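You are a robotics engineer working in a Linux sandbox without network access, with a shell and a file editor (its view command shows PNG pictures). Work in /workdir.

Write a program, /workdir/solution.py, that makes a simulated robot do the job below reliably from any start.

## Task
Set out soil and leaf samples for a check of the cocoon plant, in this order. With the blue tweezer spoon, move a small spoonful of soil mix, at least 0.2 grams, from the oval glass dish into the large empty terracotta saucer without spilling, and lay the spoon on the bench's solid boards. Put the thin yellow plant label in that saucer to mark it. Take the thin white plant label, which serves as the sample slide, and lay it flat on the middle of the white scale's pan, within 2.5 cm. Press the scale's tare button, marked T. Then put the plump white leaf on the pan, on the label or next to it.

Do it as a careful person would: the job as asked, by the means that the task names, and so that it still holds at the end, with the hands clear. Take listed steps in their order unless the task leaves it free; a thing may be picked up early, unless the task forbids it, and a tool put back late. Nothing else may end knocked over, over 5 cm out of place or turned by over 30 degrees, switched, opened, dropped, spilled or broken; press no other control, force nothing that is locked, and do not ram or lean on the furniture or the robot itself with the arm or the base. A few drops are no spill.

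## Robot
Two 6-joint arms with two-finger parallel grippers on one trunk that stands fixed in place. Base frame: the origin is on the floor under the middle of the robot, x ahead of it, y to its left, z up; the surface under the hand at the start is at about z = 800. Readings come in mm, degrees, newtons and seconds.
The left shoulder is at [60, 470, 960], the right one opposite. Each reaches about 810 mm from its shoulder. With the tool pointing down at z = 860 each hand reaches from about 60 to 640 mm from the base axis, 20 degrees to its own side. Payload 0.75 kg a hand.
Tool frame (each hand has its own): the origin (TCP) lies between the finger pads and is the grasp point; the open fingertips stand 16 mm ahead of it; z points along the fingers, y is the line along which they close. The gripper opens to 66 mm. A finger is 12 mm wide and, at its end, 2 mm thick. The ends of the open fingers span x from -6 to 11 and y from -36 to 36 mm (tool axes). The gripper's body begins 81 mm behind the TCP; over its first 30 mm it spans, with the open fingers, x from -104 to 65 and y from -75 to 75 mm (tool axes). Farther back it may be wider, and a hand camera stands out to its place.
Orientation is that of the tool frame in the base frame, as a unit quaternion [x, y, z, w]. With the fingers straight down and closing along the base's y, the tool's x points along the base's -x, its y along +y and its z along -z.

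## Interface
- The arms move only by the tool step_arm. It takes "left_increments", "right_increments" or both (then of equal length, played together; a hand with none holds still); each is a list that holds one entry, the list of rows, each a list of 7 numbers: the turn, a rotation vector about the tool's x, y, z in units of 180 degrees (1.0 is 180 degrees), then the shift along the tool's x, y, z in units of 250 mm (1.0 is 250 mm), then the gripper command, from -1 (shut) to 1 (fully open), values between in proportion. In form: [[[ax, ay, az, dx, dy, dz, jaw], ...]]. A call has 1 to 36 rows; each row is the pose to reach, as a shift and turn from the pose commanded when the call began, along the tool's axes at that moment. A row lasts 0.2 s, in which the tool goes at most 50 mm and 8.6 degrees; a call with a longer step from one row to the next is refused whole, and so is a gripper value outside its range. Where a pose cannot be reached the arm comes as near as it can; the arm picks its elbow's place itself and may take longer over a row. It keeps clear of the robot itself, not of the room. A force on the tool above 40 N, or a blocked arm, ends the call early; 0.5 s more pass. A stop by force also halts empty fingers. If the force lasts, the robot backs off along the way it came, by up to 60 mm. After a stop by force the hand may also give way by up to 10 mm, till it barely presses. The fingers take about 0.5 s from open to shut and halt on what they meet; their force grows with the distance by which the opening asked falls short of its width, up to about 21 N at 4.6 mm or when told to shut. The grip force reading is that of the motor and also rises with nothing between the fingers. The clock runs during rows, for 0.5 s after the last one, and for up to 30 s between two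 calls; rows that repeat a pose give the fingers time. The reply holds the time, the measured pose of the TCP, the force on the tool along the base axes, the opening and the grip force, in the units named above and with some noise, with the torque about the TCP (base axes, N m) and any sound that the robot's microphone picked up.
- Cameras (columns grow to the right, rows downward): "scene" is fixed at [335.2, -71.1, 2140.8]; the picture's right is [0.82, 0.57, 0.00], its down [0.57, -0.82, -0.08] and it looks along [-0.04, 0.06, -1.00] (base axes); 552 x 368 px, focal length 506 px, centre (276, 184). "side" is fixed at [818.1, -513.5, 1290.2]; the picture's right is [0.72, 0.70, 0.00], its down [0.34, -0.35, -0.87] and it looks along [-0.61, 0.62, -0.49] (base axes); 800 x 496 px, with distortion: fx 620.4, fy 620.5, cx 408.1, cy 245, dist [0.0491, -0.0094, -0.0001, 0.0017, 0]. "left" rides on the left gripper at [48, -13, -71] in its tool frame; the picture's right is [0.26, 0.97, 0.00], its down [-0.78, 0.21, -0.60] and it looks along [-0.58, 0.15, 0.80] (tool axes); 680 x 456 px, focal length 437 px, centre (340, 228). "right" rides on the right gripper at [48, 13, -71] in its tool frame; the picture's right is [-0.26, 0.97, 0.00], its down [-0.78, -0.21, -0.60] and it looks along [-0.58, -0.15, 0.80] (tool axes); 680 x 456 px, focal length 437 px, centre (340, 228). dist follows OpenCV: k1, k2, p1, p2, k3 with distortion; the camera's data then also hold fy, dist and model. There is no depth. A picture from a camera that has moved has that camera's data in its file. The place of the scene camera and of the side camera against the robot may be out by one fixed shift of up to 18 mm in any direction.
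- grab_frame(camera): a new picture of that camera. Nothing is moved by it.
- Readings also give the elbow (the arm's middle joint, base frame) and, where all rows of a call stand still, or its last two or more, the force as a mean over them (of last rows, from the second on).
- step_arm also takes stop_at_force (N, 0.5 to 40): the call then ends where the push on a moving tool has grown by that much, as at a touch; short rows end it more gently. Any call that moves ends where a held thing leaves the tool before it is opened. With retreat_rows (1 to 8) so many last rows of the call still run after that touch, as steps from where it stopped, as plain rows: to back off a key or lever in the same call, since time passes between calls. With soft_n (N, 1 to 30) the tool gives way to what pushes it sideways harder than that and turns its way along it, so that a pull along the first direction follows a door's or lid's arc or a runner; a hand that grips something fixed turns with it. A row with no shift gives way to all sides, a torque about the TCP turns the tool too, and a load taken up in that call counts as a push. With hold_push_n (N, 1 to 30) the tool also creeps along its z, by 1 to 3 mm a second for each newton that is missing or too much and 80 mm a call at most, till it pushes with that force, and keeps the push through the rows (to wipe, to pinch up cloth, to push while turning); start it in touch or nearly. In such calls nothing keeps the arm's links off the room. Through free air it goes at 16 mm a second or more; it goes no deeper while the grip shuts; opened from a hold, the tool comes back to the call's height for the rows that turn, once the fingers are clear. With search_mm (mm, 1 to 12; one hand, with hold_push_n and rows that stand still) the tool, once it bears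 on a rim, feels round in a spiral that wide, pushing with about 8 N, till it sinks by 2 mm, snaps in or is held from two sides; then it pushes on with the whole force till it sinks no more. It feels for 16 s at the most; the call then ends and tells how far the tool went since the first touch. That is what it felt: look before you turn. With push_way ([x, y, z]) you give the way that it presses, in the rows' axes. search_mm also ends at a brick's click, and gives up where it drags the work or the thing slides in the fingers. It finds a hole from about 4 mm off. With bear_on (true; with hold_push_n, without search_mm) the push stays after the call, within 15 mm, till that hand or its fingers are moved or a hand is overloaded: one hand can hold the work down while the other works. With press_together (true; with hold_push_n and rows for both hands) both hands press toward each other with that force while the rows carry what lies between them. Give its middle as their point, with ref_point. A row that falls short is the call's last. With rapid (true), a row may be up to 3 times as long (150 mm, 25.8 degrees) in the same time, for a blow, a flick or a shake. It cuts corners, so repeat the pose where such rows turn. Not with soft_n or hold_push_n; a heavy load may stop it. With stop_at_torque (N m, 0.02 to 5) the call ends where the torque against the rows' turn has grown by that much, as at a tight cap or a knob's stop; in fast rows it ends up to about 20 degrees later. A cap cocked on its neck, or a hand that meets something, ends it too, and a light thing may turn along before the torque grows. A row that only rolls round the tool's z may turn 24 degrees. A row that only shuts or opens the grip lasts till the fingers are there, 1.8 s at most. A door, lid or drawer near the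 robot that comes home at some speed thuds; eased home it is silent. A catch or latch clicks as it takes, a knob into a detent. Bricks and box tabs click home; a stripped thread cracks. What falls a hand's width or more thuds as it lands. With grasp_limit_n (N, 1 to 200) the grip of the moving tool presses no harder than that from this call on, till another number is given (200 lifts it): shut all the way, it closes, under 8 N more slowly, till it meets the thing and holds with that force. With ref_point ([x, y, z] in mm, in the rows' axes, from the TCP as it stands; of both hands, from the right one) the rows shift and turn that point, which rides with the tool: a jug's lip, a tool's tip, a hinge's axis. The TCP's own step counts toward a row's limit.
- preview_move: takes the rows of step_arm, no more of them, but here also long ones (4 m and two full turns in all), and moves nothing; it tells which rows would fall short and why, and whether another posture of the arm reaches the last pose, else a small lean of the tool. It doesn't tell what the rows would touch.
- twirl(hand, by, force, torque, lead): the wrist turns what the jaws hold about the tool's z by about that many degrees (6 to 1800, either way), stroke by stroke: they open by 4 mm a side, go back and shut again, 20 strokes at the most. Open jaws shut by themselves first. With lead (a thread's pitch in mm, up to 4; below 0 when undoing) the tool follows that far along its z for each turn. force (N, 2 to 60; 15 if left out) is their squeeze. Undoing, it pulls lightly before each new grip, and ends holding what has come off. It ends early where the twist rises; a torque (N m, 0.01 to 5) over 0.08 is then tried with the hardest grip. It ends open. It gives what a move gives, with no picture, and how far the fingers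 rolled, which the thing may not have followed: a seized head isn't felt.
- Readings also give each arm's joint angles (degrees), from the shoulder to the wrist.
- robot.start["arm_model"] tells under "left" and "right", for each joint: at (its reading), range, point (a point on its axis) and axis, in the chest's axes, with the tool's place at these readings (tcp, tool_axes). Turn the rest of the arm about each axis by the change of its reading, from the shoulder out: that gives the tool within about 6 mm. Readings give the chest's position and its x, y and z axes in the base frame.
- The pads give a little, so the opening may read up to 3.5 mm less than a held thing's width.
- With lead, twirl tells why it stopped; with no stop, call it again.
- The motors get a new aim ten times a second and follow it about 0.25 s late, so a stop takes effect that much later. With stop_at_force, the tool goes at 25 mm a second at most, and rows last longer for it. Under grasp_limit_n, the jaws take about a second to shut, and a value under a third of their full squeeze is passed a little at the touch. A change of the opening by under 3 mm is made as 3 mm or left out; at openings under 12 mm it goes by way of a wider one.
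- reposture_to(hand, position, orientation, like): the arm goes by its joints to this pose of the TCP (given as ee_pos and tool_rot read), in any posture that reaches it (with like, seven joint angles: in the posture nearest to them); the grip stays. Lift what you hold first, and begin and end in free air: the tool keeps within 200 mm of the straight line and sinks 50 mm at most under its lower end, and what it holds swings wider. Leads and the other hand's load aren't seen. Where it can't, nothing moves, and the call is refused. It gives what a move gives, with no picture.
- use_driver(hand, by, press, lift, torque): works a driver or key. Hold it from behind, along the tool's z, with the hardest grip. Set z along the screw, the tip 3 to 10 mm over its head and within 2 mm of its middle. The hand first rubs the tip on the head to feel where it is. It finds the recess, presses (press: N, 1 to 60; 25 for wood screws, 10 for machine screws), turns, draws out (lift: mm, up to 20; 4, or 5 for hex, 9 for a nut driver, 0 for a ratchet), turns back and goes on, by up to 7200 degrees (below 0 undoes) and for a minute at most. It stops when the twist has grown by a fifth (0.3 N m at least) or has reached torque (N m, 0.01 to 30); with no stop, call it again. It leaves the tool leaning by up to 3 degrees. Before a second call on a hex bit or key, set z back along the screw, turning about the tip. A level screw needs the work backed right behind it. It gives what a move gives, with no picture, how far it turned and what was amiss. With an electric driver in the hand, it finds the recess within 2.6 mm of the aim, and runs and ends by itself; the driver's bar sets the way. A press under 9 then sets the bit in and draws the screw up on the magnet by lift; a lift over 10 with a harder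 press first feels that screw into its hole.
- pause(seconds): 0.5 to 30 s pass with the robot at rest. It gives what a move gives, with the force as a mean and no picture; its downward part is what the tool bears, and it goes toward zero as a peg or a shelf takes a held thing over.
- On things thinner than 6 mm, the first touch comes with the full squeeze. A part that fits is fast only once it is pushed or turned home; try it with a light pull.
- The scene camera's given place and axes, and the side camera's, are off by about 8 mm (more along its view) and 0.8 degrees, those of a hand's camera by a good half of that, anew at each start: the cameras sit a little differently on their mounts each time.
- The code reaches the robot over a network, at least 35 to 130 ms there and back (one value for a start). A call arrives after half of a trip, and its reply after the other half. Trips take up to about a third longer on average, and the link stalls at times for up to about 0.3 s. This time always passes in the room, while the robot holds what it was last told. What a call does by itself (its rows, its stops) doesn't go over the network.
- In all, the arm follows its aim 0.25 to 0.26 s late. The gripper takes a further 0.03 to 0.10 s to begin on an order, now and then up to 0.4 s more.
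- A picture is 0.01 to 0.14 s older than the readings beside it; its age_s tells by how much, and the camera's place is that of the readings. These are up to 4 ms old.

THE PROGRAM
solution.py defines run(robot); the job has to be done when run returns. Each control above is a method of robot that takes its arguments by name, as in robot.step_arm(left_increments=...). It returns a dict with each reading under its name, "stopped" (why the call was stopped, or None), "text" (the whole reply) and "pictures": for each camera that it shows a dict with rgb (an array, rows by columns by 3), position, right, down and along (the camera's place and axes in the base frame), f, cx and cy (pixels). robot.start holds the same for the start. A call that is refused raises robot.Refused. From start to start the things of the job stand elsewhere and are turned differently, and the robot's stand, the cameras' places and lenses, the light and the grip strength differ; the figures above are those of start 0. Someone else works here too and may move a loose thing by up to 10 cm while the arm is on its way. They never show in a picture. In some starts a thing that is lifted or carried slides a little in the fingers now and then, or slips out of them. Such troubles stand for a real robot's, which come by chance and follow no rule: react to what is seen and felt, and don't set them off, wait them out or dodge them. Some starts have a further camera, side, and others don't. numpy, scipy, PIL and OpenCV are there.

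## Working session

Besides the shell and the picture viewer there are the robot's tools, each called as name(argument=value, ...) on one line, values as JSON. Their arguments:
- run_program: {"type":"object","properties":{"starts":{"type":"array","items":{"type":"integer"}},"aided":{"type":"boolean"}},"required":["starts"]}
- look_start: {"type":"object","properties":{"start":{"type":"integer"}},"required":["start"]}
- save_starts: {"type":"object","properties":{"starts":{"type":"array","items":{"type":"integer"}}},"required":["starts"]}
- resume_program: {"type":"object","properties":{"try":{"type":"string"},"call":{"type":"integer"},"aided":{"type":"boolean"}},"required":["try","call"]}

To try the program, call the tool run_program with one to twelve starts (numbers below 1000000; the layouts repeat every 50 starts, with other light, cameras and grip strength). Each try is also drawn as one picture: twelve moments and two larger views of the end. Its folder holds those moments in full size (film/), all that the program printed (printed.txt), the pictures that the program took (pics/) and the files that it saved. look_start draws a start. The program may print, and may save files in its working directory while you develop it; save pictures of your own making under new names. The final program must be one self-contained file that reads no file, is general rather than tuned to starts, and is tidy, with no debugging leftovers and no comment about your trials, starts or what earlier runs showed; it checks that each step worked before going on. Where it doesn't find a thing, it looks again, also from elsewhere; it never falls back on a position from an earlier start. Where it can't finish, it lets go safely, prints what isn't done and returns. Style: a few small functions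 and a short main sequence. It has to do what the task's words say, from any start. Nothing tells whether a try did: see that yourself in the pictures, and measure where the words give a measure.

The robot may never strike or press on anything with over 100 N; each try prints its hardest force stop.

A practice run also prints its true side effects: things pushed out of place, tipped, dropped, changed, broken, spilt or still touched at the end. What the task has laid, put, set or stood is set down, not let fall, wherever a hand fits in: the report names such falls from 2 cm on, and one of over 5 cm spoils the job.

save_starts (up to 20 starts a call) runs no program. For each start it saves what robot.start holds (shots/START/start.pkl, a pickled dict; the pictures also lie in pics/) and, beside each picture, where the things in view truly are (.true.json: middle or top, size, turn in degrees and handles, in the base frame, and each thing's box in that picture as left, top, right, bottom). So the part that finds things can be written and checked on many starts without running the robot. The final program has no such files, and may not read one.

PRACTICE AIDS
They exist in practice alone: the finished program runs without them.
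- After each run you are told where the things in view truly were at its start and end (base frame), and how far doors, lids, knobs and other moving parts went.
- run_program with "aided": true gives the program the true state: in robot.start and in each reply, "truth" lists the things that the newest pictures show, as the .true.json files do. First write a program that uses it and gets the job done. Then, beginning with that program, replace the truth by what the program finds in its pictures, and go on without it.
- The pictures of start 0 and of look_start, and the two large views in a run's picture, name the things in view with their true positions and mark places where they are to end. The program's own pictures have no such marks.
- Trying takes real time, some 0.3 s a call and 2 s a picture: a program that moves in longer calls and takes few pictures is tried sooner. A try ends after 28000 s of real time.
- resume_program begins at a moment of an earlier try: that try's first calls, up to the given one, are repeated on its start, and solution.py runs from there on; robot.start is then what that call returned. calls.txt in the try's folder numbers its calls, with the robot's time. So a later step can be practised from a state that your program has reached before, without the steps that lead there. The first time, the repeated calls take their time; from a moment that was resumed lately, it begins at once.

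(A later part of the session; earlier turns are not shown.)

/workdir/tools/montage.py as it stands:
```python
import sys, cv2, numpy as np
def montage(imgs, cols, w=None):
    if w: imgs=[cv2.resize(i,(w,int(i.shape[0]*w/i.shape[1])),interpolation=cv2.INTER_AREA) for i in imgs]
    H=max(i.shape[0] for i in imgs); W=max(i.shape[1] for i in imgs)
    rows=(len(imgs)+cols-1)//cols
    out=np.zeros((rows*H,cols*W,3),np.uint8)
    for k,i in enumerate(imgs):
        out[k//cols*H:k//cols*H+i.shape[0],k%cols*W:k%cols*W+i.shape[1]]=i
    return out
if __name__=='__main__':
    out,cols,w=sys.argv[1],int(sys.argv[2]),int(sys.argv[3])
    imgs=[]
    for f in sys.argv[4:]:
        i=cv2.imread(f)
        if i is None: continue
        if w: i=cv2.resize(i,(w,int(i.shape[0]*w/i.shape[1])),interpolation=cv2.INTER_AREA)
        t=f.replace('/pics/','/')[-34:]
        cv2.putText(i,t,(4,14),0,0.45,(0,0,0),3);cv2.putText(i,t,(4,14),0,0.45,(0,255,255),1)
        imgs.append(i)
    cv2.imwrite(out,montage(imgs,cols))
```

```bash
cd /workdir && cat src/c_hand.py
```

```text
# ---------------------------------------------------------------- one arm with its camera

# Views of an arm's half of the bench: x, distance from the middle, camera range, inward yaw and lean.
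SURVEY = [(400, 260, 380, 0, -10), (320, 270, 340, 40, -10), (400, 30, 380, 50, 5), (560, 200, 360, 20, 20),
          (450, 250, 300, 80, 20), (330, 280, 300, 110, 10), (450, 330, 330, 45, -8), (570, 330, 330, -25, 10),
          (600, 220, 290, 0, 28), (430, 250, 280, -35, -10)]
# What a hand has to keep clear of: half length, half width, rounding and height.
BLOCKS = {"saucer": (0, 0, 68, 20), "small saucer": (0, 0, 58, 18), "pot": (0, 0, 42, 62), "jar": (0, 0, 32, 103),
          "soil": (48, 0, 115, 53), "scale": (90, 65, 20, 19)}
SUPPORTS = {"yellow label": "pot", "button": "scale"}
# How things are held: the squeeze, and the least and the greatest gap that the fingers then read.
GRIPS = {"spoon": (200, 4, 11), "yellow label": (5, 13, 18), "white label": (5, 13, 18), "leaf": (3, 6, 24)}

Held = namedtuple("Held", "name tool origin")     # the tool in the thing's frame; the frame it was taken from
Way = namedtuple("Way", "cost poses opening")     # one way to do something: tool poses to go through


def hand_points(gap):
    """Points along the fingers and under the gripper's body and camera, in the tool frame."""
    edges = [np.linspace(wedge[:8:2], wedge[8::2], 9).reshape(-1, 3) for wedge in fingers(gap)[:2]]
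    body = list(product(np.linspace(-104, 65, 7), np.linspace(-75, 75, 6), [-81]))
    return np.concatenate(edges + [body, list(product((30, 62), (-35, 0, 35), [-65]))])


def hover(tool):
    """The pose from which the fingers come down to tool."""
    return raised(tool @ pose([0, 0, -25]), 15)


class Hand(Arm):
    """An arm with what its camera has shown of the bench and what its fingers hold."""

    def __init__(self, robot, side, landmarks, others):
        super().__init__(robot, side)
        self.landmarks, self.names = landmarks, landmarks + others
        self.wood = self.front = self.held = None
        self.known, self.guesses = {}, []

    def on_boards(self, points, margin=0):
        return np.abs(points[..., 0] - self.front - 2 * BOARD) < 2 * BOARD + margin

    def outward(self, frame):
        return yaw_of(frame[:3, 3] - self.chain.shoulder)

    def go(self, goal, opening=OPEN, within=None):
        """Goes to goal over everything on the boards; a held thing goes in straight lines."""
        if not self.held:
            return self.travel(goal, opening, within)
        self.move(self.above(self.tool(self.aim)), self.above(goal), goal, speed=22, within=within)
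        self.check_grip()

    def park(self):
        self.go(tip_pose([300, 380 * self.sign, 1060]))

    def look(self):
        rgb = self.robot.grab_frame(camera=self.side)["pictures"][self.side]["rgb"]
        return View(self, rgb, self.joints(), self.read("finger_gap"))

    def view_pose(self, point, reach, axes, row=140):
        """The pose with those axes from which the camera shows point at that range, in that row of its picture."""
        ray = rays(pose(axes=axes) @ self.mount, [340, row])
        return pose(point - axes @ self.mount[:3, 3] - reach * ray / np.linalg.norm(ray), axes)

    def look_at(self, frame, reach):
        """A picture of the place; a held spoon stays as it is turned."""
        if self.held and self.held.name == "spoon":
            choices = [self.tool(self.aim)]
        else:
            choices = [tip_pose([0, 0, 0], self.outward(frame), lean) for lean in (0, 15, 30, 45)]
        for choice in choices:
            goal = self.view_pose(frame[:3, 3], reach, choice[:3, :3], 90 if self.held else 140)
            if self.posture(goal) is not None:
                break
        self.go(goal)
        return self.look()

    def survey(self):
        """Looks over this half of the bench; the first time, that also calibrates the arm."""
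        views = []
        for x, y, reach, yaw, lean in SURVEY:
            axes = tip_pose([0, 0, 0], -self.sign * yaw, lean)[:3, :3]
            self.go(self.view_pose(np.array([x, self.sign * y, BENCH]), reach, axes))
            views.append(self.look())
        if self.front is None:
            self.calibrate(views)
        self.guesses = [group[0] for group in grouped(self.sight(views, self.names))]
        self.known.update({seen.name: seen.frame for seen in reversed(self.guesses)})

    def sight(self, views, names):
        """What the views show of those kinds; a patch counts for the kind that explains it best."""
        found = []
        for view in views:
            rivals = sorted((seen for name in names for seen in view.find(name)), key=lambda seen: -seen.match)
            found += [seen for k, seen in enumerate(rivals)
                      if not any(np.ptp([seen.edge.mean(0), rival.edge.mean(0)], 0).max() < 25
                                 and KINDS[seen.name].colour == KINDS[rival.name].colour for rival in rivals[:k])]
        return [seen for seen in found if seen.name != "pot" or self.sign * seen.frame[1, 3] > 0]

    def calibrate(self, views):
        self.wood = wood_colour(views)
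        self.mount = true_mount(self.mount, views)
        seams = [(view, line) for view in views for line in view.seams()]
        if len(seams) < 6:
            raise Trouble("too few board seams are in view")
        adjust(self, seams, [], (8, 2))
        for slacks in ((8, 2), (1, 0.5), None):
            places, origin = seam_places(seams)
            self.front = 185 + (origin - 185) % BOARD
            seams = [seam for seam, x in zip(seams, places) if x < self.front + 3.6 * BOARD]
            if slacks:
                groups = grouped([seen for seen in self.sight(views, self.landmarks) if seen.match > 0.85])
                adjust(self, seams, [group for group in groups if len(group) > 1], slacks)

    def find_near(self, name, frame, reach):
        """The thing's pose, from a picture that is centred on it, or None if it is nowhere near frame."""
        for factor in (1, 1.7, 1, 1):
            found = [seen.frame for seen in self.look_at(frame, reach * factor).find(name)
                     if distance(seen.frame, frame) < 150]
            if found and factor == 1 and distance(found[0], frame) < 25:
                return found[0]
            if not found and factor > 1:
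                break
            frame = found[0] if found else frame
        return None

    def locate(self, name):
        """Looks at the thing afresh, and searches for it if it is not where it was last seen."""
        reach = 190 + 1.1 * np.ptp(np.concatenate(KINDS[name].parts)[:, 1])
        for search in range(3):
            if search and not self.held:
                self.survey()
            places = [self.known[name]] if name in self.known else []
            places += [seen.frame for seen in self.guesses if seen.name == name][1:3]
            for place in places:
                frame = self.find_near(name, place, reach)
                if frame is not None:
                    self.known[name] = frame
                    return frame
        raise Trouble(f"the {name} was not found")

    def room(self, points, but=None):
        """How far the points stay from the things on the boards, but one, and from whatever stands behind those."""
        spare = [np.maximum(self.front + 4 * BOARD + 10 - points[:, 0], points[:, 2] - BENCH - 170)]
        for name in BLOCKS.keys() & self.known.keys() - {but}:
            *half, rounding, height = BLOCKS[name]
            local = apply(inverse(self.known[name]), points)[:, :2]
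            beside = np.linalg.norm(np.maximum(np.abs(local) - half, 0), axis=1) - rounding
            spare.append(np.maximum(beside, points[:, 2] - BENCH - height))
        return np.min(spare, 0)

    def strain(self, poses):
        """What it costs that the arm comes near its wrist's dead point on the way through the poses."""
        if not all(map(self.in_reach, poses)):
            return np.inf
        over = self.above(poses[0])
        q = self.aim if self.held else self.posture(over)
        aims = None if q is None else self.path(q, [over, *poses], 60, 15)
        bend = 0 if aims is None else np.degrees(np.abs(np.array(aims)[:, 4]).min())
        return max(0, 25 - bend) / 6 if bend > 10 else np.inf

    def choose(self, ways, into=None):
        """The way that costs least, counting strain and a lack of room, except in the thing that it leads into."""
        def with_room(way):
            points = np.concatenate([apply(frame, hand_points(way.opening)) for frame in way.poses])
            lack = max(0, 12 - self.room(points, into).min())
            return way._replace(cost=way.cost + 0.2 * lack + 0.05 * lack ** 2)

        best = Way(np.inf, None, None)
        for way in sorted(map(with_room, ways), key=lambda way: way.cost):
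            if way.cost >= best.cost:
                break
            best = min(best, way._replace(cost=way.cost + self.strain(way.poses)), key=lambda way: way.cost)
        if best.poses is None:
            raise Trouble(f"the {self.side} arm has no way to get there")
        return best

    def approach(self, name, ways):
        """Goes to the start of the best of ways(the thing's pose) and checks the thing from there; gives the rest."""
        for _ in range(3):
            frame = self.known[name]
            way = self.choose(ways(frame), SUPPORTS.get(name, name))
            self.go(way.poses[0], way.opening, within=2)
            view = self.look()
            seen = view.track(name, frame)
            if seen and distance(seen.frame, frame) < 10:
                self.known[name] = seen.frame
                return [seen.frame @ inverse(frame) @ later for later in way.poses[1:]]
            self.locate(name)
        raise Trouble(f"the {name} is not where it was seen")

    def check_grip(self):
        name = self.held.name
        if not GRIPS[name][1] < self.read("finger_gap") < GRIPS[name][2]:
            raise Trouble(f"the {name} is not between the fingers")

    def take(self, name, grasps):
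        """Picks the thing up in the best of the ways that grasps(its pose) offers."""
        self.locate(name)
        grasp, = self.approach(name, grasps)
        self.move(grasp, speed=8, within=1)
        self.grip(0, 8, grasp_limit_n=GRIPS[name][0])
        self.held = Held(name, inverse(self.known[name]) @ self.tool(), self.known[name])
        self.check_grip()
        self.move(hover(grasp), speed=10)
        self.check_grip()

    def setting(self, cost, frame):
        """The way that sets the held thing down at frame."""
        tool = frame @ self.held.tool
        return Way(cost, [raised(tool, 40), tool], GRIPS[self.held.name][2] + 10)

    def set_down(self, tool):
        """Lowers the hand to that pose, lets go and rises."""
        self.move(tool, speed=6, within=1)
        self.check_grip()
        self.grip(self.read("finger_gap") + 12, 4)
        self.held = None
        self.move(hover(tool), speed=10)

    def recover(self):
        """Puts back what the fingers still hold, and leaves them open and clear of everything."""
        if self.held and self.read("finger_gap") > 3:
            tool = raised(self.held.origin @ self.held.tool, 1)
            self.move(self.above(self.tool(self.aim)), self.above(tool), hover(tool), tool, speed=15)
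        self.held = None
        self.grip(max(26, self.read("finger_gap")), 4)
        self.move(self.above(self.tool(self.aim)), speed=15)
```

```bash
cd /workdir && cat src/d_job.py; cat dev/hook.py; cat dev/plan.py; cat dev/off.py
```

```text
# ---------------------------------------------------------------- the job

LIP = pose([-71, 0, 0])       # the spoon's frame as seen from the lip of its bowl
FLOOR = 5.0                   # height of the saucer's floor
# The lip's way through the soil and down into the saucer: distance along the heading, height and pitch.
SCOOP = [(-30, 90, 15), (-30, 65, 35), (-15, 45, 35), (0, 30, 35), (20, 30, 25), (26, 45, 10), (28, 75, -4)]
POUR = [(10, 75, -4), (15, 30, 0), (20, 19, 12), (24, 12, 55)]


def wrapped(degrees):
    return (degrees + 180) % 360 - 180


def grasp_way(cost, tool, opening):
    return Way(cost, [hover(tool), tool], opening)


def spoon_grasps(frame):
    """By the neck, with the fingers leaning toward the bowl so that it can be dipped."""
    return [grasp_way(abs(lean - 38) / 10, tip_pose(apply(frame, [10, 0, -1]), yaw_of(frame[:3, 0]), lean), 26)
            for lean in (38, 30, 25, 20, 10)]


def spoon_course(point, yaw, course):
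    """The spoon's poses when its lip follows a course that is laid out from a point on the bench."""
    base = pose([*point[:2], BENCH], heading(yaw))
    return [base @ pose([along, 0, z], heading(0, pitch)) @ LIP for along, z, pitch in course]


def scoops(hand, soil):
    """Strokes in which the spoon stays clear of the dish's wall, the more central the better."""
    for dx, dy, yaw, flatter in product(range(-90, 91, 15), range(-60, 61, 15), range(0, 180, 15), (0, 10)):
        spoons = spoon_course(apply(soil, [dx, dy, 0]), yaw, np.minimum(SCOOP, [99, 99, 35 - flatter]))
        points = np.concatenate([apply(spoon, spoon_points()) for spoon in spoons])
        low = apply(inverse(soil), points[points[:, 2] < BENCH + 62])
        outermost = np.hypot(low[:, 0] / 138, low[:, 1] / 96).max()
        if outermost < 0.9:
            cost = 10 * max(outermost, 0.6) + abs(yaw - 60) / 60 + flatter / 5
            yield Way(cost, [spoon @ hand.held.tool for spoon in spoons], 8)


def pours(hand, saucer):
    return [Way(abs(yaw - 90) / 30, [spoon @ hand.held.tool for spoon in spoon_course(saucer[:3, 3], yaw, POUR)], 8)
            for yaw in range(0, 180, 15)]


def granules(view, saucer):
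    """Points, one for each square mm, where the saucer's floor is covered by something grey or dark."""
    floor, span = raised(saucer, FLOOR + 3), np.arange(-56, 56.1, 0.5)
    x, y = np.meshgrid(span, span)
    red = np.log(view.rgb[..., 0] + 10.0)
    dark = cv2.morphologyEx(view.plan_view(red, floor, span, span), cv2.MORPH_BLACKHAT, disc(20)) > 0.35
    grey = view.plan_view(view.colour("clay"), floor, span, span) < -0.1
    covered = (dark | grey) & (view.plan_view(view.free(), floor, span, span) > 0.99) & (np.hypot(x, y) < 54)
    covered = cv2.morphologyEx(covered.astype(np.uint8), cv2.MORPH_OPEN, disc(3)) > 0
    return apply(floor, np.c_[x[covered], y[covered], 0 * x[covered]])[::4]


def soil_in_saucer(hand):
    """Where soil lies in the saucer, seen from straight above it."""
    saucer = hand.known["saucer"]
    yaw = yaw_of(hand.tool()[:3, 1]) - 90 if hand.held else hand.outward(saucer)
    hand.go(hand.view_pose(saucer[:3, 3], 290, tip_pose([0, 0, 0], yaw, -10)[:3, :3], 90))
    view = hand.look()
    seen = view.track("saucer", saucer)
    if seen is None:
        raise Trouble("the saucer is not where it was")
    hand.known["saucer"] = seen.frame
    return granules(view, seen.frame)


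def move_soil(hand):
    hand.locate("saucer")
    hand.locate("soil")
    hand.take("spoon", spoon_grasps)
    for _ in range(3):
        way = hand.choose(scoops(hand, hand.known["soil"]), "soil")
        hand.go(way.poses[0], within=2)
        hand.move(*way.poses[1:], speed=6, spin=3)
        hand.check_grip()
        pour = hand.approach("saucer", lambda saucer: pours(hand, saucer))
        hand.move(*pour, speed=7, spin=3.5, wait=5)
        if len(soil_in_saucer(hand)) > 60:
            return
    raise Trouble("too little soil has reached the saucer")


def spoon_points():
    return np.concatenate([np.linspace([-73, y, 0], [71, y, 0], 12) for y in (-10, 10)])


def lay_spoon(hand):
    """Lays the spoon as near to its old place as leaves all of it on the boards and free of other things."""
    if not hand.held:
        hand.take("spoon", spoon_grasps)
    ways = []
    for swing, dx, dy in product(range(-60, 61, 20), range(0, 61, 15), range(-60, 31, 15)):
        frame = nudged(hand.held.origin, [0, 0, swing, dx, dy, 0])
        frame = pose([*frame[:2, 3], BENCH + 6], heading(yaw_of(frame[:3, 0])))
        points = apply(frame, spoon_points())
        if hand.on_boards(points, -12).all() and hand.room(points).min() > 12:
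            ways.append(hand.setting(abs(swing) / 20 + np.hypot(dx, dy) / 15, frame))
    over, tool = hand.choose(ways).poses
    hand.known["spoon"] = tool @ inverse(hand.held.tool)
    hand.go(over)
    hand.set_down(tool)
    if not hand.on_boards(apply(hand.locate("spoon"), spoon_points())).all():
        raise Trouble("the spoon does not lie on the boards")


def mark_saucer(hand):
    def grasps(frame):
        return [grasp_way(abs(wrapped(yaw - hand.outward(frame))) / 90 + abs(lean - 25) / 10,
                          tip_pose(apply(frame, [0, 0, -3.5]), yaw, lean), 30)
                for yaw in yaw_of(frame[:3, 0]) + np.array([0, 180]) for lean in (25, 15, 5)]

    def places(saucer):
        ways = []
        for swing, aside in product(range(-90, 91, 15), (0, 8, -8)):
            frame = pose([*saucer[:2, 3], BENCH + FLOOR + 7], heading(yaw_of(hand.held.origin[:3, 0]) + swing))
            frame = frame @ pose([0, aside, 0])
            x, y, _ = np.abs(apply(inverse(frame), apply(saucer, soil))).T
            ways.append(hand.setting(abs(swing) / 60 + abs(aside) / 16 + np.sum(y < np.where(x < 12, 20, 10)) / 15, frame))
        return ways

    hand.locate("saucer")
    soil = apply(inverse(hand.known["saucer"]), soil_in_saucer(hand))
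    hand.take("yellow label", grasps)
    hand.set_down(*hand.approach("saucer", places))
    found = hand.look_at(hand.known["saucer"], 260).find("yellow label", FLOOR + 2)
    if not found or distance(found[0].frame, hand.known["saucer"]) > 30:
        raise Trouble("the yellow label does not lie in the saucer")


def pan_of(hand, scale):
    """The frame of the pan's middle, with x pointing away from the scale's button."""
    away = apply(inverse(scale), hand.known["button"][:3, 3])[0] < 0
    return scale @ pose(axes=heading(0 if away else 180)) @ pose([18, 0, 17.8])


def marks_on_pan(hand):
    """The pan's frame, and a map in half mm of how much darker than its surroundings each spot of it is."""
    pan = pan_of(hand, hand.known["scale"])
    view, span = hand.look_at(pan, 260), np.arange(-62, 62.1, 0.5)
    grey = view.plan_view(view.grey(), pan, span, span)
    free = view.plan_view(view.free(), pan, span, span) > 0.99
    return cv2.morphologyEx(np.where(free, grey, np.median(grey[free])), cv2.MORPH_BLACKHAT, disc(25))


def lay_slide(hand):
    def grasps(frame):
        return [grasp_way(abs(lean - 60) / 5, tip_pose(apply(frame, [38, 0, -4]), yaw_of(frame[:3, 0]), lean), 32)
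                for lean in (60, 50, 70)]

    def places(scale):
        centre = pan_of(hand, scale)[:3, 3] + [0, 0, 7]
        return [hand.setting(abs(swing) / 30, pose(centre, heading(yaw_of(hand.held.origin[:3, 0]) + swing)))
                for swing in range(-90, 91, 15)]

    hand.locate("button")
    hand.locate("scale")
    hand.take("white label", grasps)
    hand.set_down(*hand.approach("scale", places))
    writing = np.argwhere(marks_on_pan(hand) > 0.5)[:, ::-1] / 2 - 62
    if len(writing) < 80 or np.linalg.norm(writing.mean(0)) > 35:
        raise Trouble("the white label does not lie on the middle of the pan")


def press_tare(hand):
    def presses(button):
        tools = [(abs(swing) / 45, tip_pose(apply(button, [0, 0, 20.5]), hand.outward(button) + swing))
                 for swing in (0, 45, -45)]
        return [Way(cost, [raised(tool, 25), tool], 20) for cost, tool in tools]

    hand.locate("button")
    tool, = hand.approach("button", presses)
    hand.grip(0, 4, grasp_limit_n=200)
    hand.move(raised(tool, 5), speed=8, within=1)
    clicked = any("click" in hand.move(raised(tool, -depth), speed=3) for depth in (3, 6, 9, 13, 17))
    hand.move(raised(tool, 30), speed=10)
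    if not clicked:
        raise Trouble("the tare button did not click")


def add_leaf(hand):
    def grasps(frame):
        for flip, twist, lean, tilt in product((0, 180), (0, 20, -20, 40, -40), (10, -5, 25, -25, 40), (0, 10, -10, 20, -20)):
            yaw = yaw_of(frame[:3, 0]) + flip + twist
            tool = tip_pose(frame[:3, 3], yaw, lean, tilt)
            tool = raised(tool, BENCH + 1 - apply(tool, hand_points(12))[:, 2].min())
            cost = abs(twist) / 10 + abs(lean - 10) / 20 + abs(tilt) / 5 + abs(wrapped(yaw - hand.outward(frame))) / 90
            yield grasp_way(cost, tool, 24 + 0.3 * abs(twist))

    def places(scale):
        pan = pan_of(hand, scale)
        for yaw, aside in product(range(0, 360, 30), (19, -19)):
            way = hand.setting(0, pan @ pose([0, aside, 6.5], heading(yaw)))
            twist = wrapped(yaw_of(way.poses[0][:3, 1]) - 90 - hand.outward(pan))
            yield way._replace(cost=2 * abs(np.sin(np.radians(yaw))) + abs(twist) / 90)

    before = marks_on_pan(hand)
    hand.take("leaf", grasps)
    hand.set_down(*hand.approach("scale", places))
    new = marks_on_pan(hand) - cv2.dilate(before, disc(5))
    if np.sum(new > 0.08) < 300:
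        raise Trouble("the leaf does not lie on the pan")


def attempt(hand, step):
    """Tries a step a few times, letting go safely after each failure; tells whether it worked."""
    for _ in range(4):
        try:
            if hand.front is None:
                hand.survey()
            step(hand)
            return True
        except Trouble as trouble:
            print(f"{step.__name__}: {trouble}")
            hand.recover()
    return False


def run(robot):
    right = Hand(robot, "right", ["saucer", "pot"], ["soil", "spoon", "yellow label"])
    left = Hand(robot, "left", ["scale", "button", "small saucer"], ["pot", "jar", "soil", "white label", "leaf"])
    steps = [(right, move_soil), (right, lay_spoon), (right, mark_saucer),
             (left, lay_slide), (left, press_tare), (left, add_leaf)]
    working = left
    for number, (hand, step) in enumerate(steps):
        if hand is not working:
            working.park()
            working = hand
        if not attempt(hand, step):
            print("Not done:", ", ".join(step.__name__ for _, step in steps[number:]))
            break
    else:
        print("All done.")
    working.park()


# ======================= DEV ONLY: logging against the truth
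import pickle, time, traceback, os
_T = {}; _LOOKS = []; _LOG = []; _T0 = time.process_time()
_NAMES = {"spoon": "tweezer spoon", "saucer": "pot saucer", "soil": "oval glass dish", "scale": "kitchen scale", "leaf": "cocoon plant leaf",
          "button": "kitchen scale tare button", "small saucer": "fertiliser saucer"}
def _note(truth):
    for t in truth or []:
        if "centre" not in t: continue
        n = t["name"]
        if n == "plant label": n = "white label" if t["centre"][1] > 20 else "yellow label"
        if n == "little terracotta pot": n = "potL" if t["centre"][1] > 20 else "potR"
        _T[n] = t
def _tr(name, side="right"):
    if name == "pot": name = "potL" if side == "left" else "potR"
    return _T.get(_NAMES.get(name, name))
def _f(frame): return "(%.1f %.1f %.1f | %.0f %.0f)" % (*frame[:3, 3], yaw_of(frame[:3, 0]), -np.degrees(np.arcsin(frame[2, 0])))
def _ts(name, side):
    t = _tr(name, side)
    return "" if t is None else "true %s y%s t%s" % (t["centre"], t.get("yaw"), t.get("tilt"))
def _say(*a): print("[%d %.0fs]" % (_N[0], _N[1]), *a)
_N = [0, 0]
class _Spy:
    def __init__(s, r): s.r = r; s.start = r.start; s.Refused = r.Refused; _note(r.start.get("truth"))
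    def __getattr__(s, k):
        f = getattr(s.r, k)
        def g(**kw):
            out = f(**kw); _N[0] += 1; _N[1] = out.get("time", _N[1]); _note(out.get("truth"))
            if "heard" in out.get("text", ""): _say([l for l in out["text"].split("\n") if "heard" in l])
            if out.get("stopped"): _say("STOP", out["stopped"])
            return out
        return g
def _wrap(cls, name, after):
    f = getattr(cls, name)
    def g(self, *a, **k):
        out = f(self, *a, **k); after(self, out, *a, **k); return out
    setattr(cls, name, g)
def _look(h, v):
    _LOOKS.append(dict(n=_N[0], side=h.side, q=v.q, gap=v.gap, held=None if h.held is None else tuple(h.held), truth=dict(_T), known=dict(h.known),
                       errors=h.errors.copy(), mount=h.mount.copy(), wood=h.wood, front=h.front, by=[f.name for f in traceback.extract_stack()[-7:-2]]))
_wrap(Hand, "look", _look)
_wrap(Hand, "survey", lambda h, o: _say("survey", h.side, "front %.1f" % h.front, "cpu %.0f" % (time.process_time() - _T0), "; ".join("%s %.2f %.0f,%.0f" % (s.name, s.match, *s.frame[:2, 3]) for s in h.guesses)))
_wrap(Hand, "locate", lambda h, o, n: _say("locate", n, _f(o), _ts(n, h.side)))
_wrap(Hand, "choose", lambda h, o, w, *a: _say("  way cost %.1f room %.0f" % (o.cost, h.room(np.concatenate([apply(f, hand_points(o.opening)) for f in o.poses]), *a).min()), "z axis", np.round(o.poses[-1][:3, 2], 2)))
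_wrap(View, "track", lambda v, o, n, f, *a, **k: _say("  track", n, None if o is None else "%s m%.2f d%.1f" % (_f(o.frame), o.match, distance(o.frame, f)), _ts(n, v.hand.side)))
_wrap(Arm, "grip", lambda h, o, op, *a, **k: _say("  grip", round(op), "->", o, "tip", np.round(apply(h.tool(), [0, 0, TIP]), 1)))
def _sent(h, o, aims, **k): _LOG.append((h.side, h.aim.copy(), h.direction.copy(), h.joints(), h.chain.solve(h.command, h.aim)[0], _N[0]))
_wrap(Arm, "send", _sent)
_gr = granules
def granules(v, s):
    o = _gr(v, s); _say("  granules", len(o), np.round(o.mean(0)) if len(o) else ""); return o
_run = run
def run(robot):
    try:
        (globals().get("_test") or _run)(_Spy(robot))
    except Exception:
        traceback.print_exc(file=__import__("sys").stdout)
    finally:
        st = {k: v for k, v in robot.start.items() if k != "pictures"}
        pickle.dump((st, _LOOKS, _LOG), open("log.pkl", "wb")); _say("cpu %.0f" % (time.process_time() - _T0))
# offline: runs the job's motion planning on all layouts with perfect perception
import pickle,sys,time,types
exec(''.join(open('/workdir/src/'+f).read() for f in ('a_arm.py','b_see.py','c_hand.py','d_job.py')))
np.set_printoptions(precision=1,suppress=True,linewidth=200)
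LAY=pickle.load(open('/workdir/dev/layouts.pkl','rb'))
def world(l):
    W={}
    def P(n,z,pitch=0,dy=0): t=l[n]; return pose([*t['centre'][:2],z],heading(t.get('yaw',0)+dy,pitch))
    sc=P('kitchen scale',800,0,90)
    R=dict(saucer=P('pot saucer',800),pot=shifted(sc,[180,-420,0]),soil=P('oval glass dish',837),spoon=P('tweezer spoon',805)); R['yellow label']=P('plant label',861)
    L=dict(scale=sc,button=P('kitchen scale tare button',800),pot=shifted(sc,[230,-70,0]),soil=R['soil'],leaf=P('cocoon plant leaf',805),jar=shifted(sc,[210,265,0]))
    L['small saucer']=shifted(sc,[235,100,0]); L['white label']=P('plant labelL',848.5,-76)
    return dict(right=R,left=L),sc[0,3]-170,shifted(sc,[185,-675,0])
class FV:
    def __init__(s,h): s.h=h
    def track(s,n,f,*a,**k): return Sighting(n,f,1,None,s)
    def find(s,n,height=None): return [Sighting(n,s.h.known[n if height is None else 'saucer'],1,None,s)]
def send(self,aims,**o):
    for q in aims:
        T=self.tool(q); P=apply(T,hand_points(self.opening if self.opening else 10))
        if self.known:
            r=self.room(P); k=r.argmin()
            if r[k]<STAT.get(STEP[0],(1e9,))[0]: STAT[STEP[0]]=(r[k],)
        c=np.maximum(np.linalg.norm(P[:,:2]-CREAM[:2,3],axis=1)-60,P[:,2]-917).min(); STAT['cream']=min(STAT.get('cream',(1e9,)),(c,STEP[0],ROWS[0]))
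        STAT['q5']=min(STAT.get('q5',(1e9,)),(abs(np.degrees(q[4])),STEP[0],ROWS[0])); STAT['q4']=max(STAT.get('q4',(0,)),(abs(np.degrees(q[3])),))
    self.aim=aims[-1]; ROWS[0]+=len(aims); return 'click'
Arm.send=send; Arm.anchor=lambda s:None; Arm.settle=lambda *a:None
_j=Arm.joints
Arm.joints=lambda s: s.aim if hasattr(s,'aim') else _j(s)
_r=Arm.read
Arm.read=lambda s,n: ({'spoon':7,'leaf':10}.get(s.held.name,16) if s.held else s.opening) if n=='finger_gap' else _r(s,n)
Hand.look=lambda s:FV(s)
_s=Hand.survey
Hand.sight=lambda s,v,n:[Sighting(k,f,1,None,None) for k,f in W[s.side].items()]
def cal(s,v): s.front=FRONT
Hand.calibrate=cal
granules=lambda v,s: apply(s,np.random.rand(100,3)*8+[0,25,0])
marks=[0]
def marks_on_pan(h):
    h.look_at(pan_of(h,h.known['scale']),260); marks[0]+=1; m=np.zeros((249,249),np.float32)
    if marks[0]%3!=2: m[110:140,110:140]=1
    return m
_c=Hand.choose
def choose(s,w,*a):
    w=list(w); o=_c(s,w,*a); z=o.poses[-1][:3,2]; WAYS.append('%.1f'%o.cost); return o
Hand.choose=choose
_a=attempt
def attempt(h,step):
    STEP[0]=step.__name__; return _a(h,step)
STEP=['']
if __name__=='__main__':
  for i in map(int,sys.argv[1:]) if sys.argv[1:] else range(50):
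    st=pickle.load(open(f'/workdir/shots/{i}/start.pkl','rb'))
    W,FRONT,CREAM=world(LAY[i]); STAT={}; ROWS=[0]; WAYS=[]; marks[0]=0; t=time.time()
    print(i,end=' ')
    try: run(types.SimpleNamespace(start=st,Refused=KeyError))
    except Trouble as e: print('EXC',e)
    print('   ',' '.join('%s %.0f'%(k.split('_')[-1],v[0])+str(v[1:] or '') for k,v in STAT.items()),'| ways',' '.join(WAYS),'| rows',ROWS[0],'%.0fs'%(time.time()-t))
# offline access to a run's looks: for v,l in looks('runs/013_start0')
import pickle,sys,time,types,glob,os,re
exec(''.join(open('/workdir/src/'+f).read() for f in ('a_arm.py','b_see.py','c_hand.py','d_job.py')))
sys.path.insert(0,'/workdir/tools'); from montage import montage
np.set_printoptions(precision=1,suppress=True,linewidth=200)
def looks(run):
    st,L,G=pickle.load(open(run+'/log.pkl','rb'))
    files={s:sorted(glob.glob(f'{run}/pics/*_{s}.png'))[1:] for s in('left','right')}; k={'left':0,'right':0}
    for l in L:
        h=Hand(types.SimpleNamespace(start=st),l['side'],[],[]); h.errors,h.mount,h.wood,h.front,h.known=l['errors'],l['mount'],l['wood'],l['front'],l['known']
        h.held=l['held'] and Held(*l['held']); l['file']=files[l['side']][k[l['side']]]; k[l['side']]+=1
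        yield View(h,cv2.imread(l['file'])[...,::-1].copy(),l['q'],l['gap']),l
def draw(v,found=(),lines=(),name=None):
    im=v.rgb[...,::-1].copy(); fr=v.free(name); im[~fr]=im[~fr]//2+np.uint8([60,0,0])
    for f in found:
        for h in hulls(inverse(f.frame)@v.camera(),KINDS[f.name].parts): cv2.polylines(im,[np.round(h*8).astype(np.int32)],True,(0,160,0),1,cv2.LINE_AA,3)
        p=project(v.camera(),f.frame[:3,3]).astype(int); cv2.putText(im,f'{f.name} {f.match:.2f}',(int(p[0])-30,int(p[1])),0,.6,(255,0,0),2)
    for l in lines: cv2.line(im,tuple(map(int,l[0])),tuple(map(int,l[1])),(0,0,255),2)
    return im
def fs(frame): return "(%.1f %.1f %.1f | %.0f %.0f)" % (*frame[:3, 3], yaw_of(frame[:3, 0]), -np.degrees(np.arcsin(frame[2, 0])))
```

```bash
cd /workdir; ls runs | tail -20; ls runs/017_start1 runs/017_start1/film runs/017_start6/pics; cat dev/x3.py; cat runs/017_start1/printed.txt | tail -30
```

```text
008_start0
009_start0
009_start113
009_start125
009_start130
009_start16
009_start245
009_start321
009_start6
009_start8
009_start9
010_start0
011_start0
012_start0
013_start0
014_start0
015_start6
016_start6
017_start1
017_start6
runs/017_start1:
calls.txt
film
film.png
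log.pkl
pics
printed.txt
solution.py

runs/017_start1/film:
00_0s.png
01_5s.png
02_18s.png
03_24s.png
04_31s.png
05_38s.png
06_63s.png
07_72s.png
08_78s.png
09_84s.png
10_101s.png
11_103s.png

runs/017_start6/pics:
000_left.json
000_left.png
000_right.json
000_right.png
000_scene.json
000_scene.png
000_side.json
000_side.png
006_right.json
006_right.png
009_right.json
009_right.png
011_right.json
011_right.png
014_right.json
014_right.png
017_right.json
017_right.png
019_right.json
019_right.png
022_right.json
022_right.png
024_right.json
024_right.png
027_right.json
027_right.png
030_right.json
030_right.png
033_right.json
033_right.png
036_right.json
036_right.png
040_right.json
040_right.png
050_right.json
050_right.png
053_right.json
053_right.png
055_right.json
055_right.png
064_right.json
064_right.png
067_right.json
067_right.png
069_right.json
069_right.png
078_right.json
078_right.png
080_right.json
080_right.png
083_right.json
083_right.png
091_right.json
091_right.png
093_right.json
093_right.png
096_right.json
096_right.png
103_right.json
103_right.png
106_right.json
106_right.png
108_right.json
108_right.png
115_right.json
115_right.png
118_right.json
118_right.png
120_right.json
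120_right.png
127_right.json
127_right.png
138_right.json
138_right.png
def _test(robot):
    R = Hand(robot, "right", ["saucer", "pot"], ["soil", "spoon", "yellow label"]); L = Hand(robot, "left", [], [])
    L.park(); R.survey(); R.locate("soil"); R.take("spoon", spoon_grasps)
    soil = R.known["soil"][:3, 3]
    T = lambda p, yaw, c: [s @ R.held.tool for s in spoon_course(p, yaw, c)]
    def rel(tag):
        R.look(); E = R.tool() @ inverse(R.held.tool); t = _tr("spoon")
        _say(tag, np.round(apply(inverse(E), t["centre"]), 1), "tilt", t["tilt"], "exp", _f(E), R.read("finger_gap"), R.read("wrist_force"))
    for k, (off, z) in enumerate([((-70, -10), 26), ((-45, -10), 22), ((-20, -20), 18), ((5, -25), 14), ((-90, 10), 22), ((-60, 20), 18)]):
        w = T(soil + [*off, 0], 75, [(-30, 90, 15), (-30, 65, 35), (-15, 45, 35), (-15 + (45 - z) * 1.1, z, 35), (-5 + (45 - z) * 1.1, z, 25), (-2 + (45 - z) * 1.1, 45, 10), ((45 - z) * 1.1, 75, -4)])
        R.go(w[0]); rel("before"); R.move(*w[1:4], speed=6, spin=3); rel("in %d" % z); R.move(*w[4:], speed=6, spin=3); rel("after")
        w = T(R.known["saucer"][:3, 3], 135, [(0, 75, -4), (0, 35, 0), (5, 28, 30), (10, 28, 90)])
        R.go(w[0]); R.move(*w[1:], speed=7, spin=4, wait=4); R.move(raised(w[2], 60))
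    tool = raised(R.held.origin @ R.held.tool, 1)
    R.go(raised(tool, 40)); rel("end"); R.set_down(tool); R.look_at(R.known["saucer"], 220)
[24 42s] survey right front 216.3 cpu 9 saucer 0.99 415,-313; yellow label 0.96 569,-178; soil 0.97 404,-5; pot 0.86 569,-177; spoon 0.92 265,-289; pot 0.76 415,-331
[26 56s] locate soil (404.7 -3.1 837.0 | 180 -0) true [410.0, -5.0, 826.0] y0.0 t0
[29 64s] locate spoon (265.2 -289.8 805.0 | 88 -0) true [269.0, -293.0, 805.0] y88.0 t0
[29 64s]   way cost 0.0 room 38 z axis [ 0.02  0.62 -0.79]
[32 72s]   track spoon (264.7 -289.1 805.0 | 88 -0) m0.90 d0.9 true [269.0, -293.0, 805.0] y88.0 t0
[34 76s]   grip 0 -> 7.2 tip [ 266.8 -278.9  804.2]
[37 84s] before [-3.4 -6.6 -0.4] tilt 15 exp (309.5 -108.0 907.4 | 75 15) 6.8 [3.4, 3.0, 6.9]
[39 89s] in 26 [-3.2 -6.9 -1. ] tilt 35 exp (322.2 -63.2 867.0 | 75 35) 6.8 [-9.4, -17.1, -0.2]
[41 94s] after [-3.1 -6.7  0.1] tilt 4 exp (322.4 -61.3 871.1 | 75 -4) 6.8 [10.2, 12.4, -4.9]
[43 103s] STOP stopped in row 6 (right hand): the force on the tool passed its limit at 41 N (the readings are from after the stop); the commanded pose is now the measured one
Traceback (most recent call last):
  File "solution.py", line 1168, in run
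    (globals().get("_test") or _run)(_Spy(robot))
    ~~~~~~~~~~~~~~~~~~~~~~~~~~~~~~~~^^^^^^^^^^^^^
  File "solution.py", line 1186, in _test
    R.go(w[0]); R.move(*w[1:], speed=7, spin=4, wait=4); R.move(raised(w[2], 60))
                ~~~~~~^^^^^^^^^^^^^^^^^^^^^^^^^^^^^^^^^
  File "solution.py", line 266, in move
    heard = self.send(aims + aims[-1:] * wait)
  File "solution.py", line 1149, in g
    out = f(self, *a, **k); after(self, out, *a, **k); return out
  File "solution.py", line 246, in send
    raise Trouble(f"the {self.side} arm was stopped: {self.reply['stopped']}")
<run_path>.Trouble: the right arm was stopped: stopped in row 6 (right hand): the force on the tool passed its limit at 41 N (the readings are from after the stop); the commanded pose is now the measured one
[43 103s] cpu 10
```

View /workdir/start0/pics/000_scene.png

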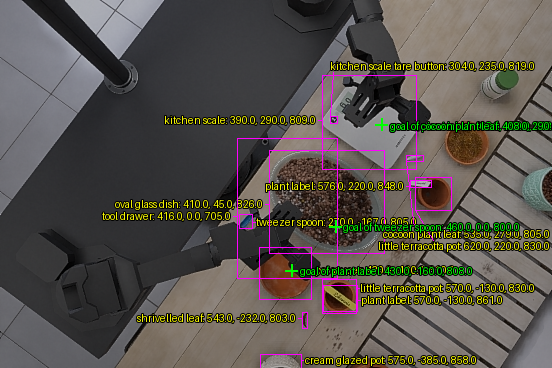

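View /workdir/start0/pics/000_side.png

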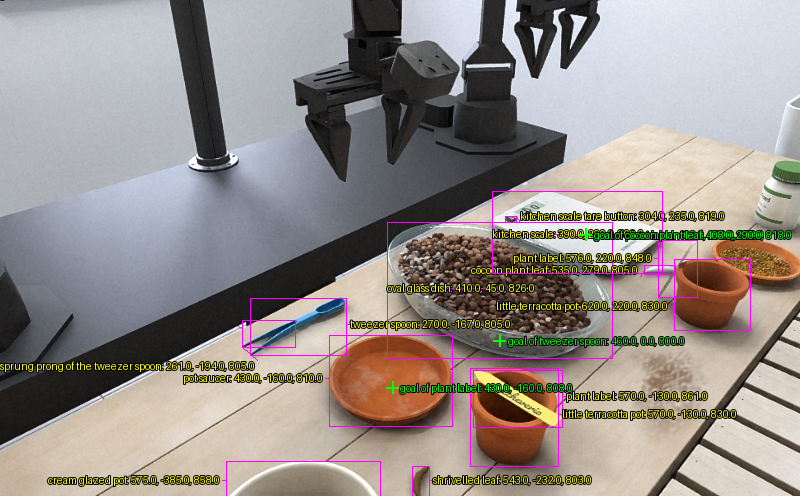

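```bash
cd /workdir && python3 tools/montage.py view/a.png 2 800 runs/017_start1/film/10_101s.png runs/017_start1/film/11_103s.png && python3 tools/montage.py view/b.png 3 520 runs/017_start6/pics/{040,055,069,083,096,108,120,138,036}_right.png; cat runs/017_start6/printed.txt | cut -c1-150 | tail -30
```

```text
[24 43s] survey right front 213.5 cpu 10 saucer 0.99 425,-260; yellow label 0.98 567,-231; pot 0.86 565,-230; soil 0.97 413,-68; spoon 0.94 269,-257; 
[26 56s] locate soil (401.8 -57.1 837.0 | -180 -0) true [410.0, -55.0, 826.0] y0.0 t0
[28 63s] locate spoon (268.7 -257.6 805.0 | 92 -0) true [275.0, -257.0, 805.0] y92.0 t0
[28 63s]   way cost 0.0 room 39 z axis [-0.02  0.62 -0.79]
[31 70s]   track spoon (268.0 -258.5 805.0 | 92 -0) m0.87 d1.2 true [275.0, -257.0, 805.0] y92.0 t0
[36 78s]   grip 0 -> 6.8 tip [ 267.7 -247.9  803.5]
[39 84s] before [ 2.1 -6.1  0.7] tilt 16 exp (305.6 -163.6 908.9 | 75 15) 6.8 [1.3, 2.2, 8.3]
[41 89s] in 26 [ 1.9 -5.6  2.4] tilt 36 exp (316.9 -119.4 868.1 | 75 35) 6.8 [-9.2, -14.5, 1.4]
[43 94s] after [ 3.7 -5.   0.8] tilt 4 exp (319.3 -116.3 869.9 | 75 -4) 6.8 [10.6, 11.7, -5.6]
[49 118s] before [ 2.  -6.2  1. ] tilt 16 exp (330.4 -164.5 909.6 | 75 15) 6.8 [1.7, 0.6, 7.3]
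[51 124s] in 22 [ 1.4 -5.6  1.8] tilt 35 exp (343.0 -114.6 864.3 | 75 35) 6.8 [-10.7, -13.4, 1.9]
[53 129s] after [ 2.6 -6.   0.6] tilt 4 exp (344.5 -112.0 869.2 | 75 -4) 6.8 [11.8, 11.8, -5.9]
[59 153s] before [ 1.8 -5.5  0.9] tilt 16 exp (355.2 -175.5 909.6 | 75 15) 6.8 [2.7, 2.0, 7.4]
[61 159s] in 18 [ 0.9 -5.8  2. ] tilt 36 exp (369.9 -120.2 860.9 | 74 35) 6.8 [-12.3, -14.8, 0.7]
[63 164s] after [ 0.5 -5.6 -0.3] tilt 3 exp (370.5 -118.0 869.3 | 75 -4) 6.8 [13.4, 12.0, -6.0]
[69 188s] before [-1.7 -6.   0.4] tilt 16 exp (379.6 -178.9 908.2 | 75 15) 6.8 [2.4, 2.3, 7.8]
[71 195s] in 14 [-2.5 -5.9  0.8] tilt 36 exp (396.7 -119.9 856.9 | 74 35) 6.8 [-14.1, -15.3, 0.6]
[73 199s] after [-1.7 -5.9 -0. ] tilt 3 exp (396.7 -118.9 869.1 | 75 -4) 6.8 [13.5, 10.2, -6.1]
[79 224s] before [-1.8 -5.6  1.3] tilt 16 exp (286.9 -144.2 909.2 | 75 15) 6.8 [1.3, 1.6, 7.1]
[81 229s] in 22 [-3.  -5.8  2. ] tilt 36 exp (298.8 -94.2 864.7 | 74 35) 6.8 [-9.3, -14.9, 1.8]
[83 234s] after [-0.7 -5.5  0.5] tilt 3 exp (298.8 -91.9 869.5 | 75 -4) 6.8 [9.4, 12.5, -5.4]
[89 259s] before [-7.7 -5.4  0.9] tilt 17 exp (316.7 -134.6 908.1 | 75 15) 6.7 [1.8, 1.7, 7.3]
[91 265s] in 18 [-8.4 -5.5  2.2] tilt 36 exp (329.2 -81.1 860.4 | 75 35) 6.7 [-10.8, -15.7, 1.1]
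[93 270s] after [-6.3 -5.   0.1] tilt 3 exp (329.8 -77.6 869.3 | 75 -4) 6.7 [10.8, 12.3, -5.3]
[99 295s] end [-8.7 -7.2  0.8] tilt 2 exp (265.5 -258.6 846.2 | 92 0) 6.7 [2.9, 0.5, 7.8]
[105 303s]   grip 19 -> 18.5 tip [ 268.8 -249.   804. ]
[109 312s] cpu 12
```

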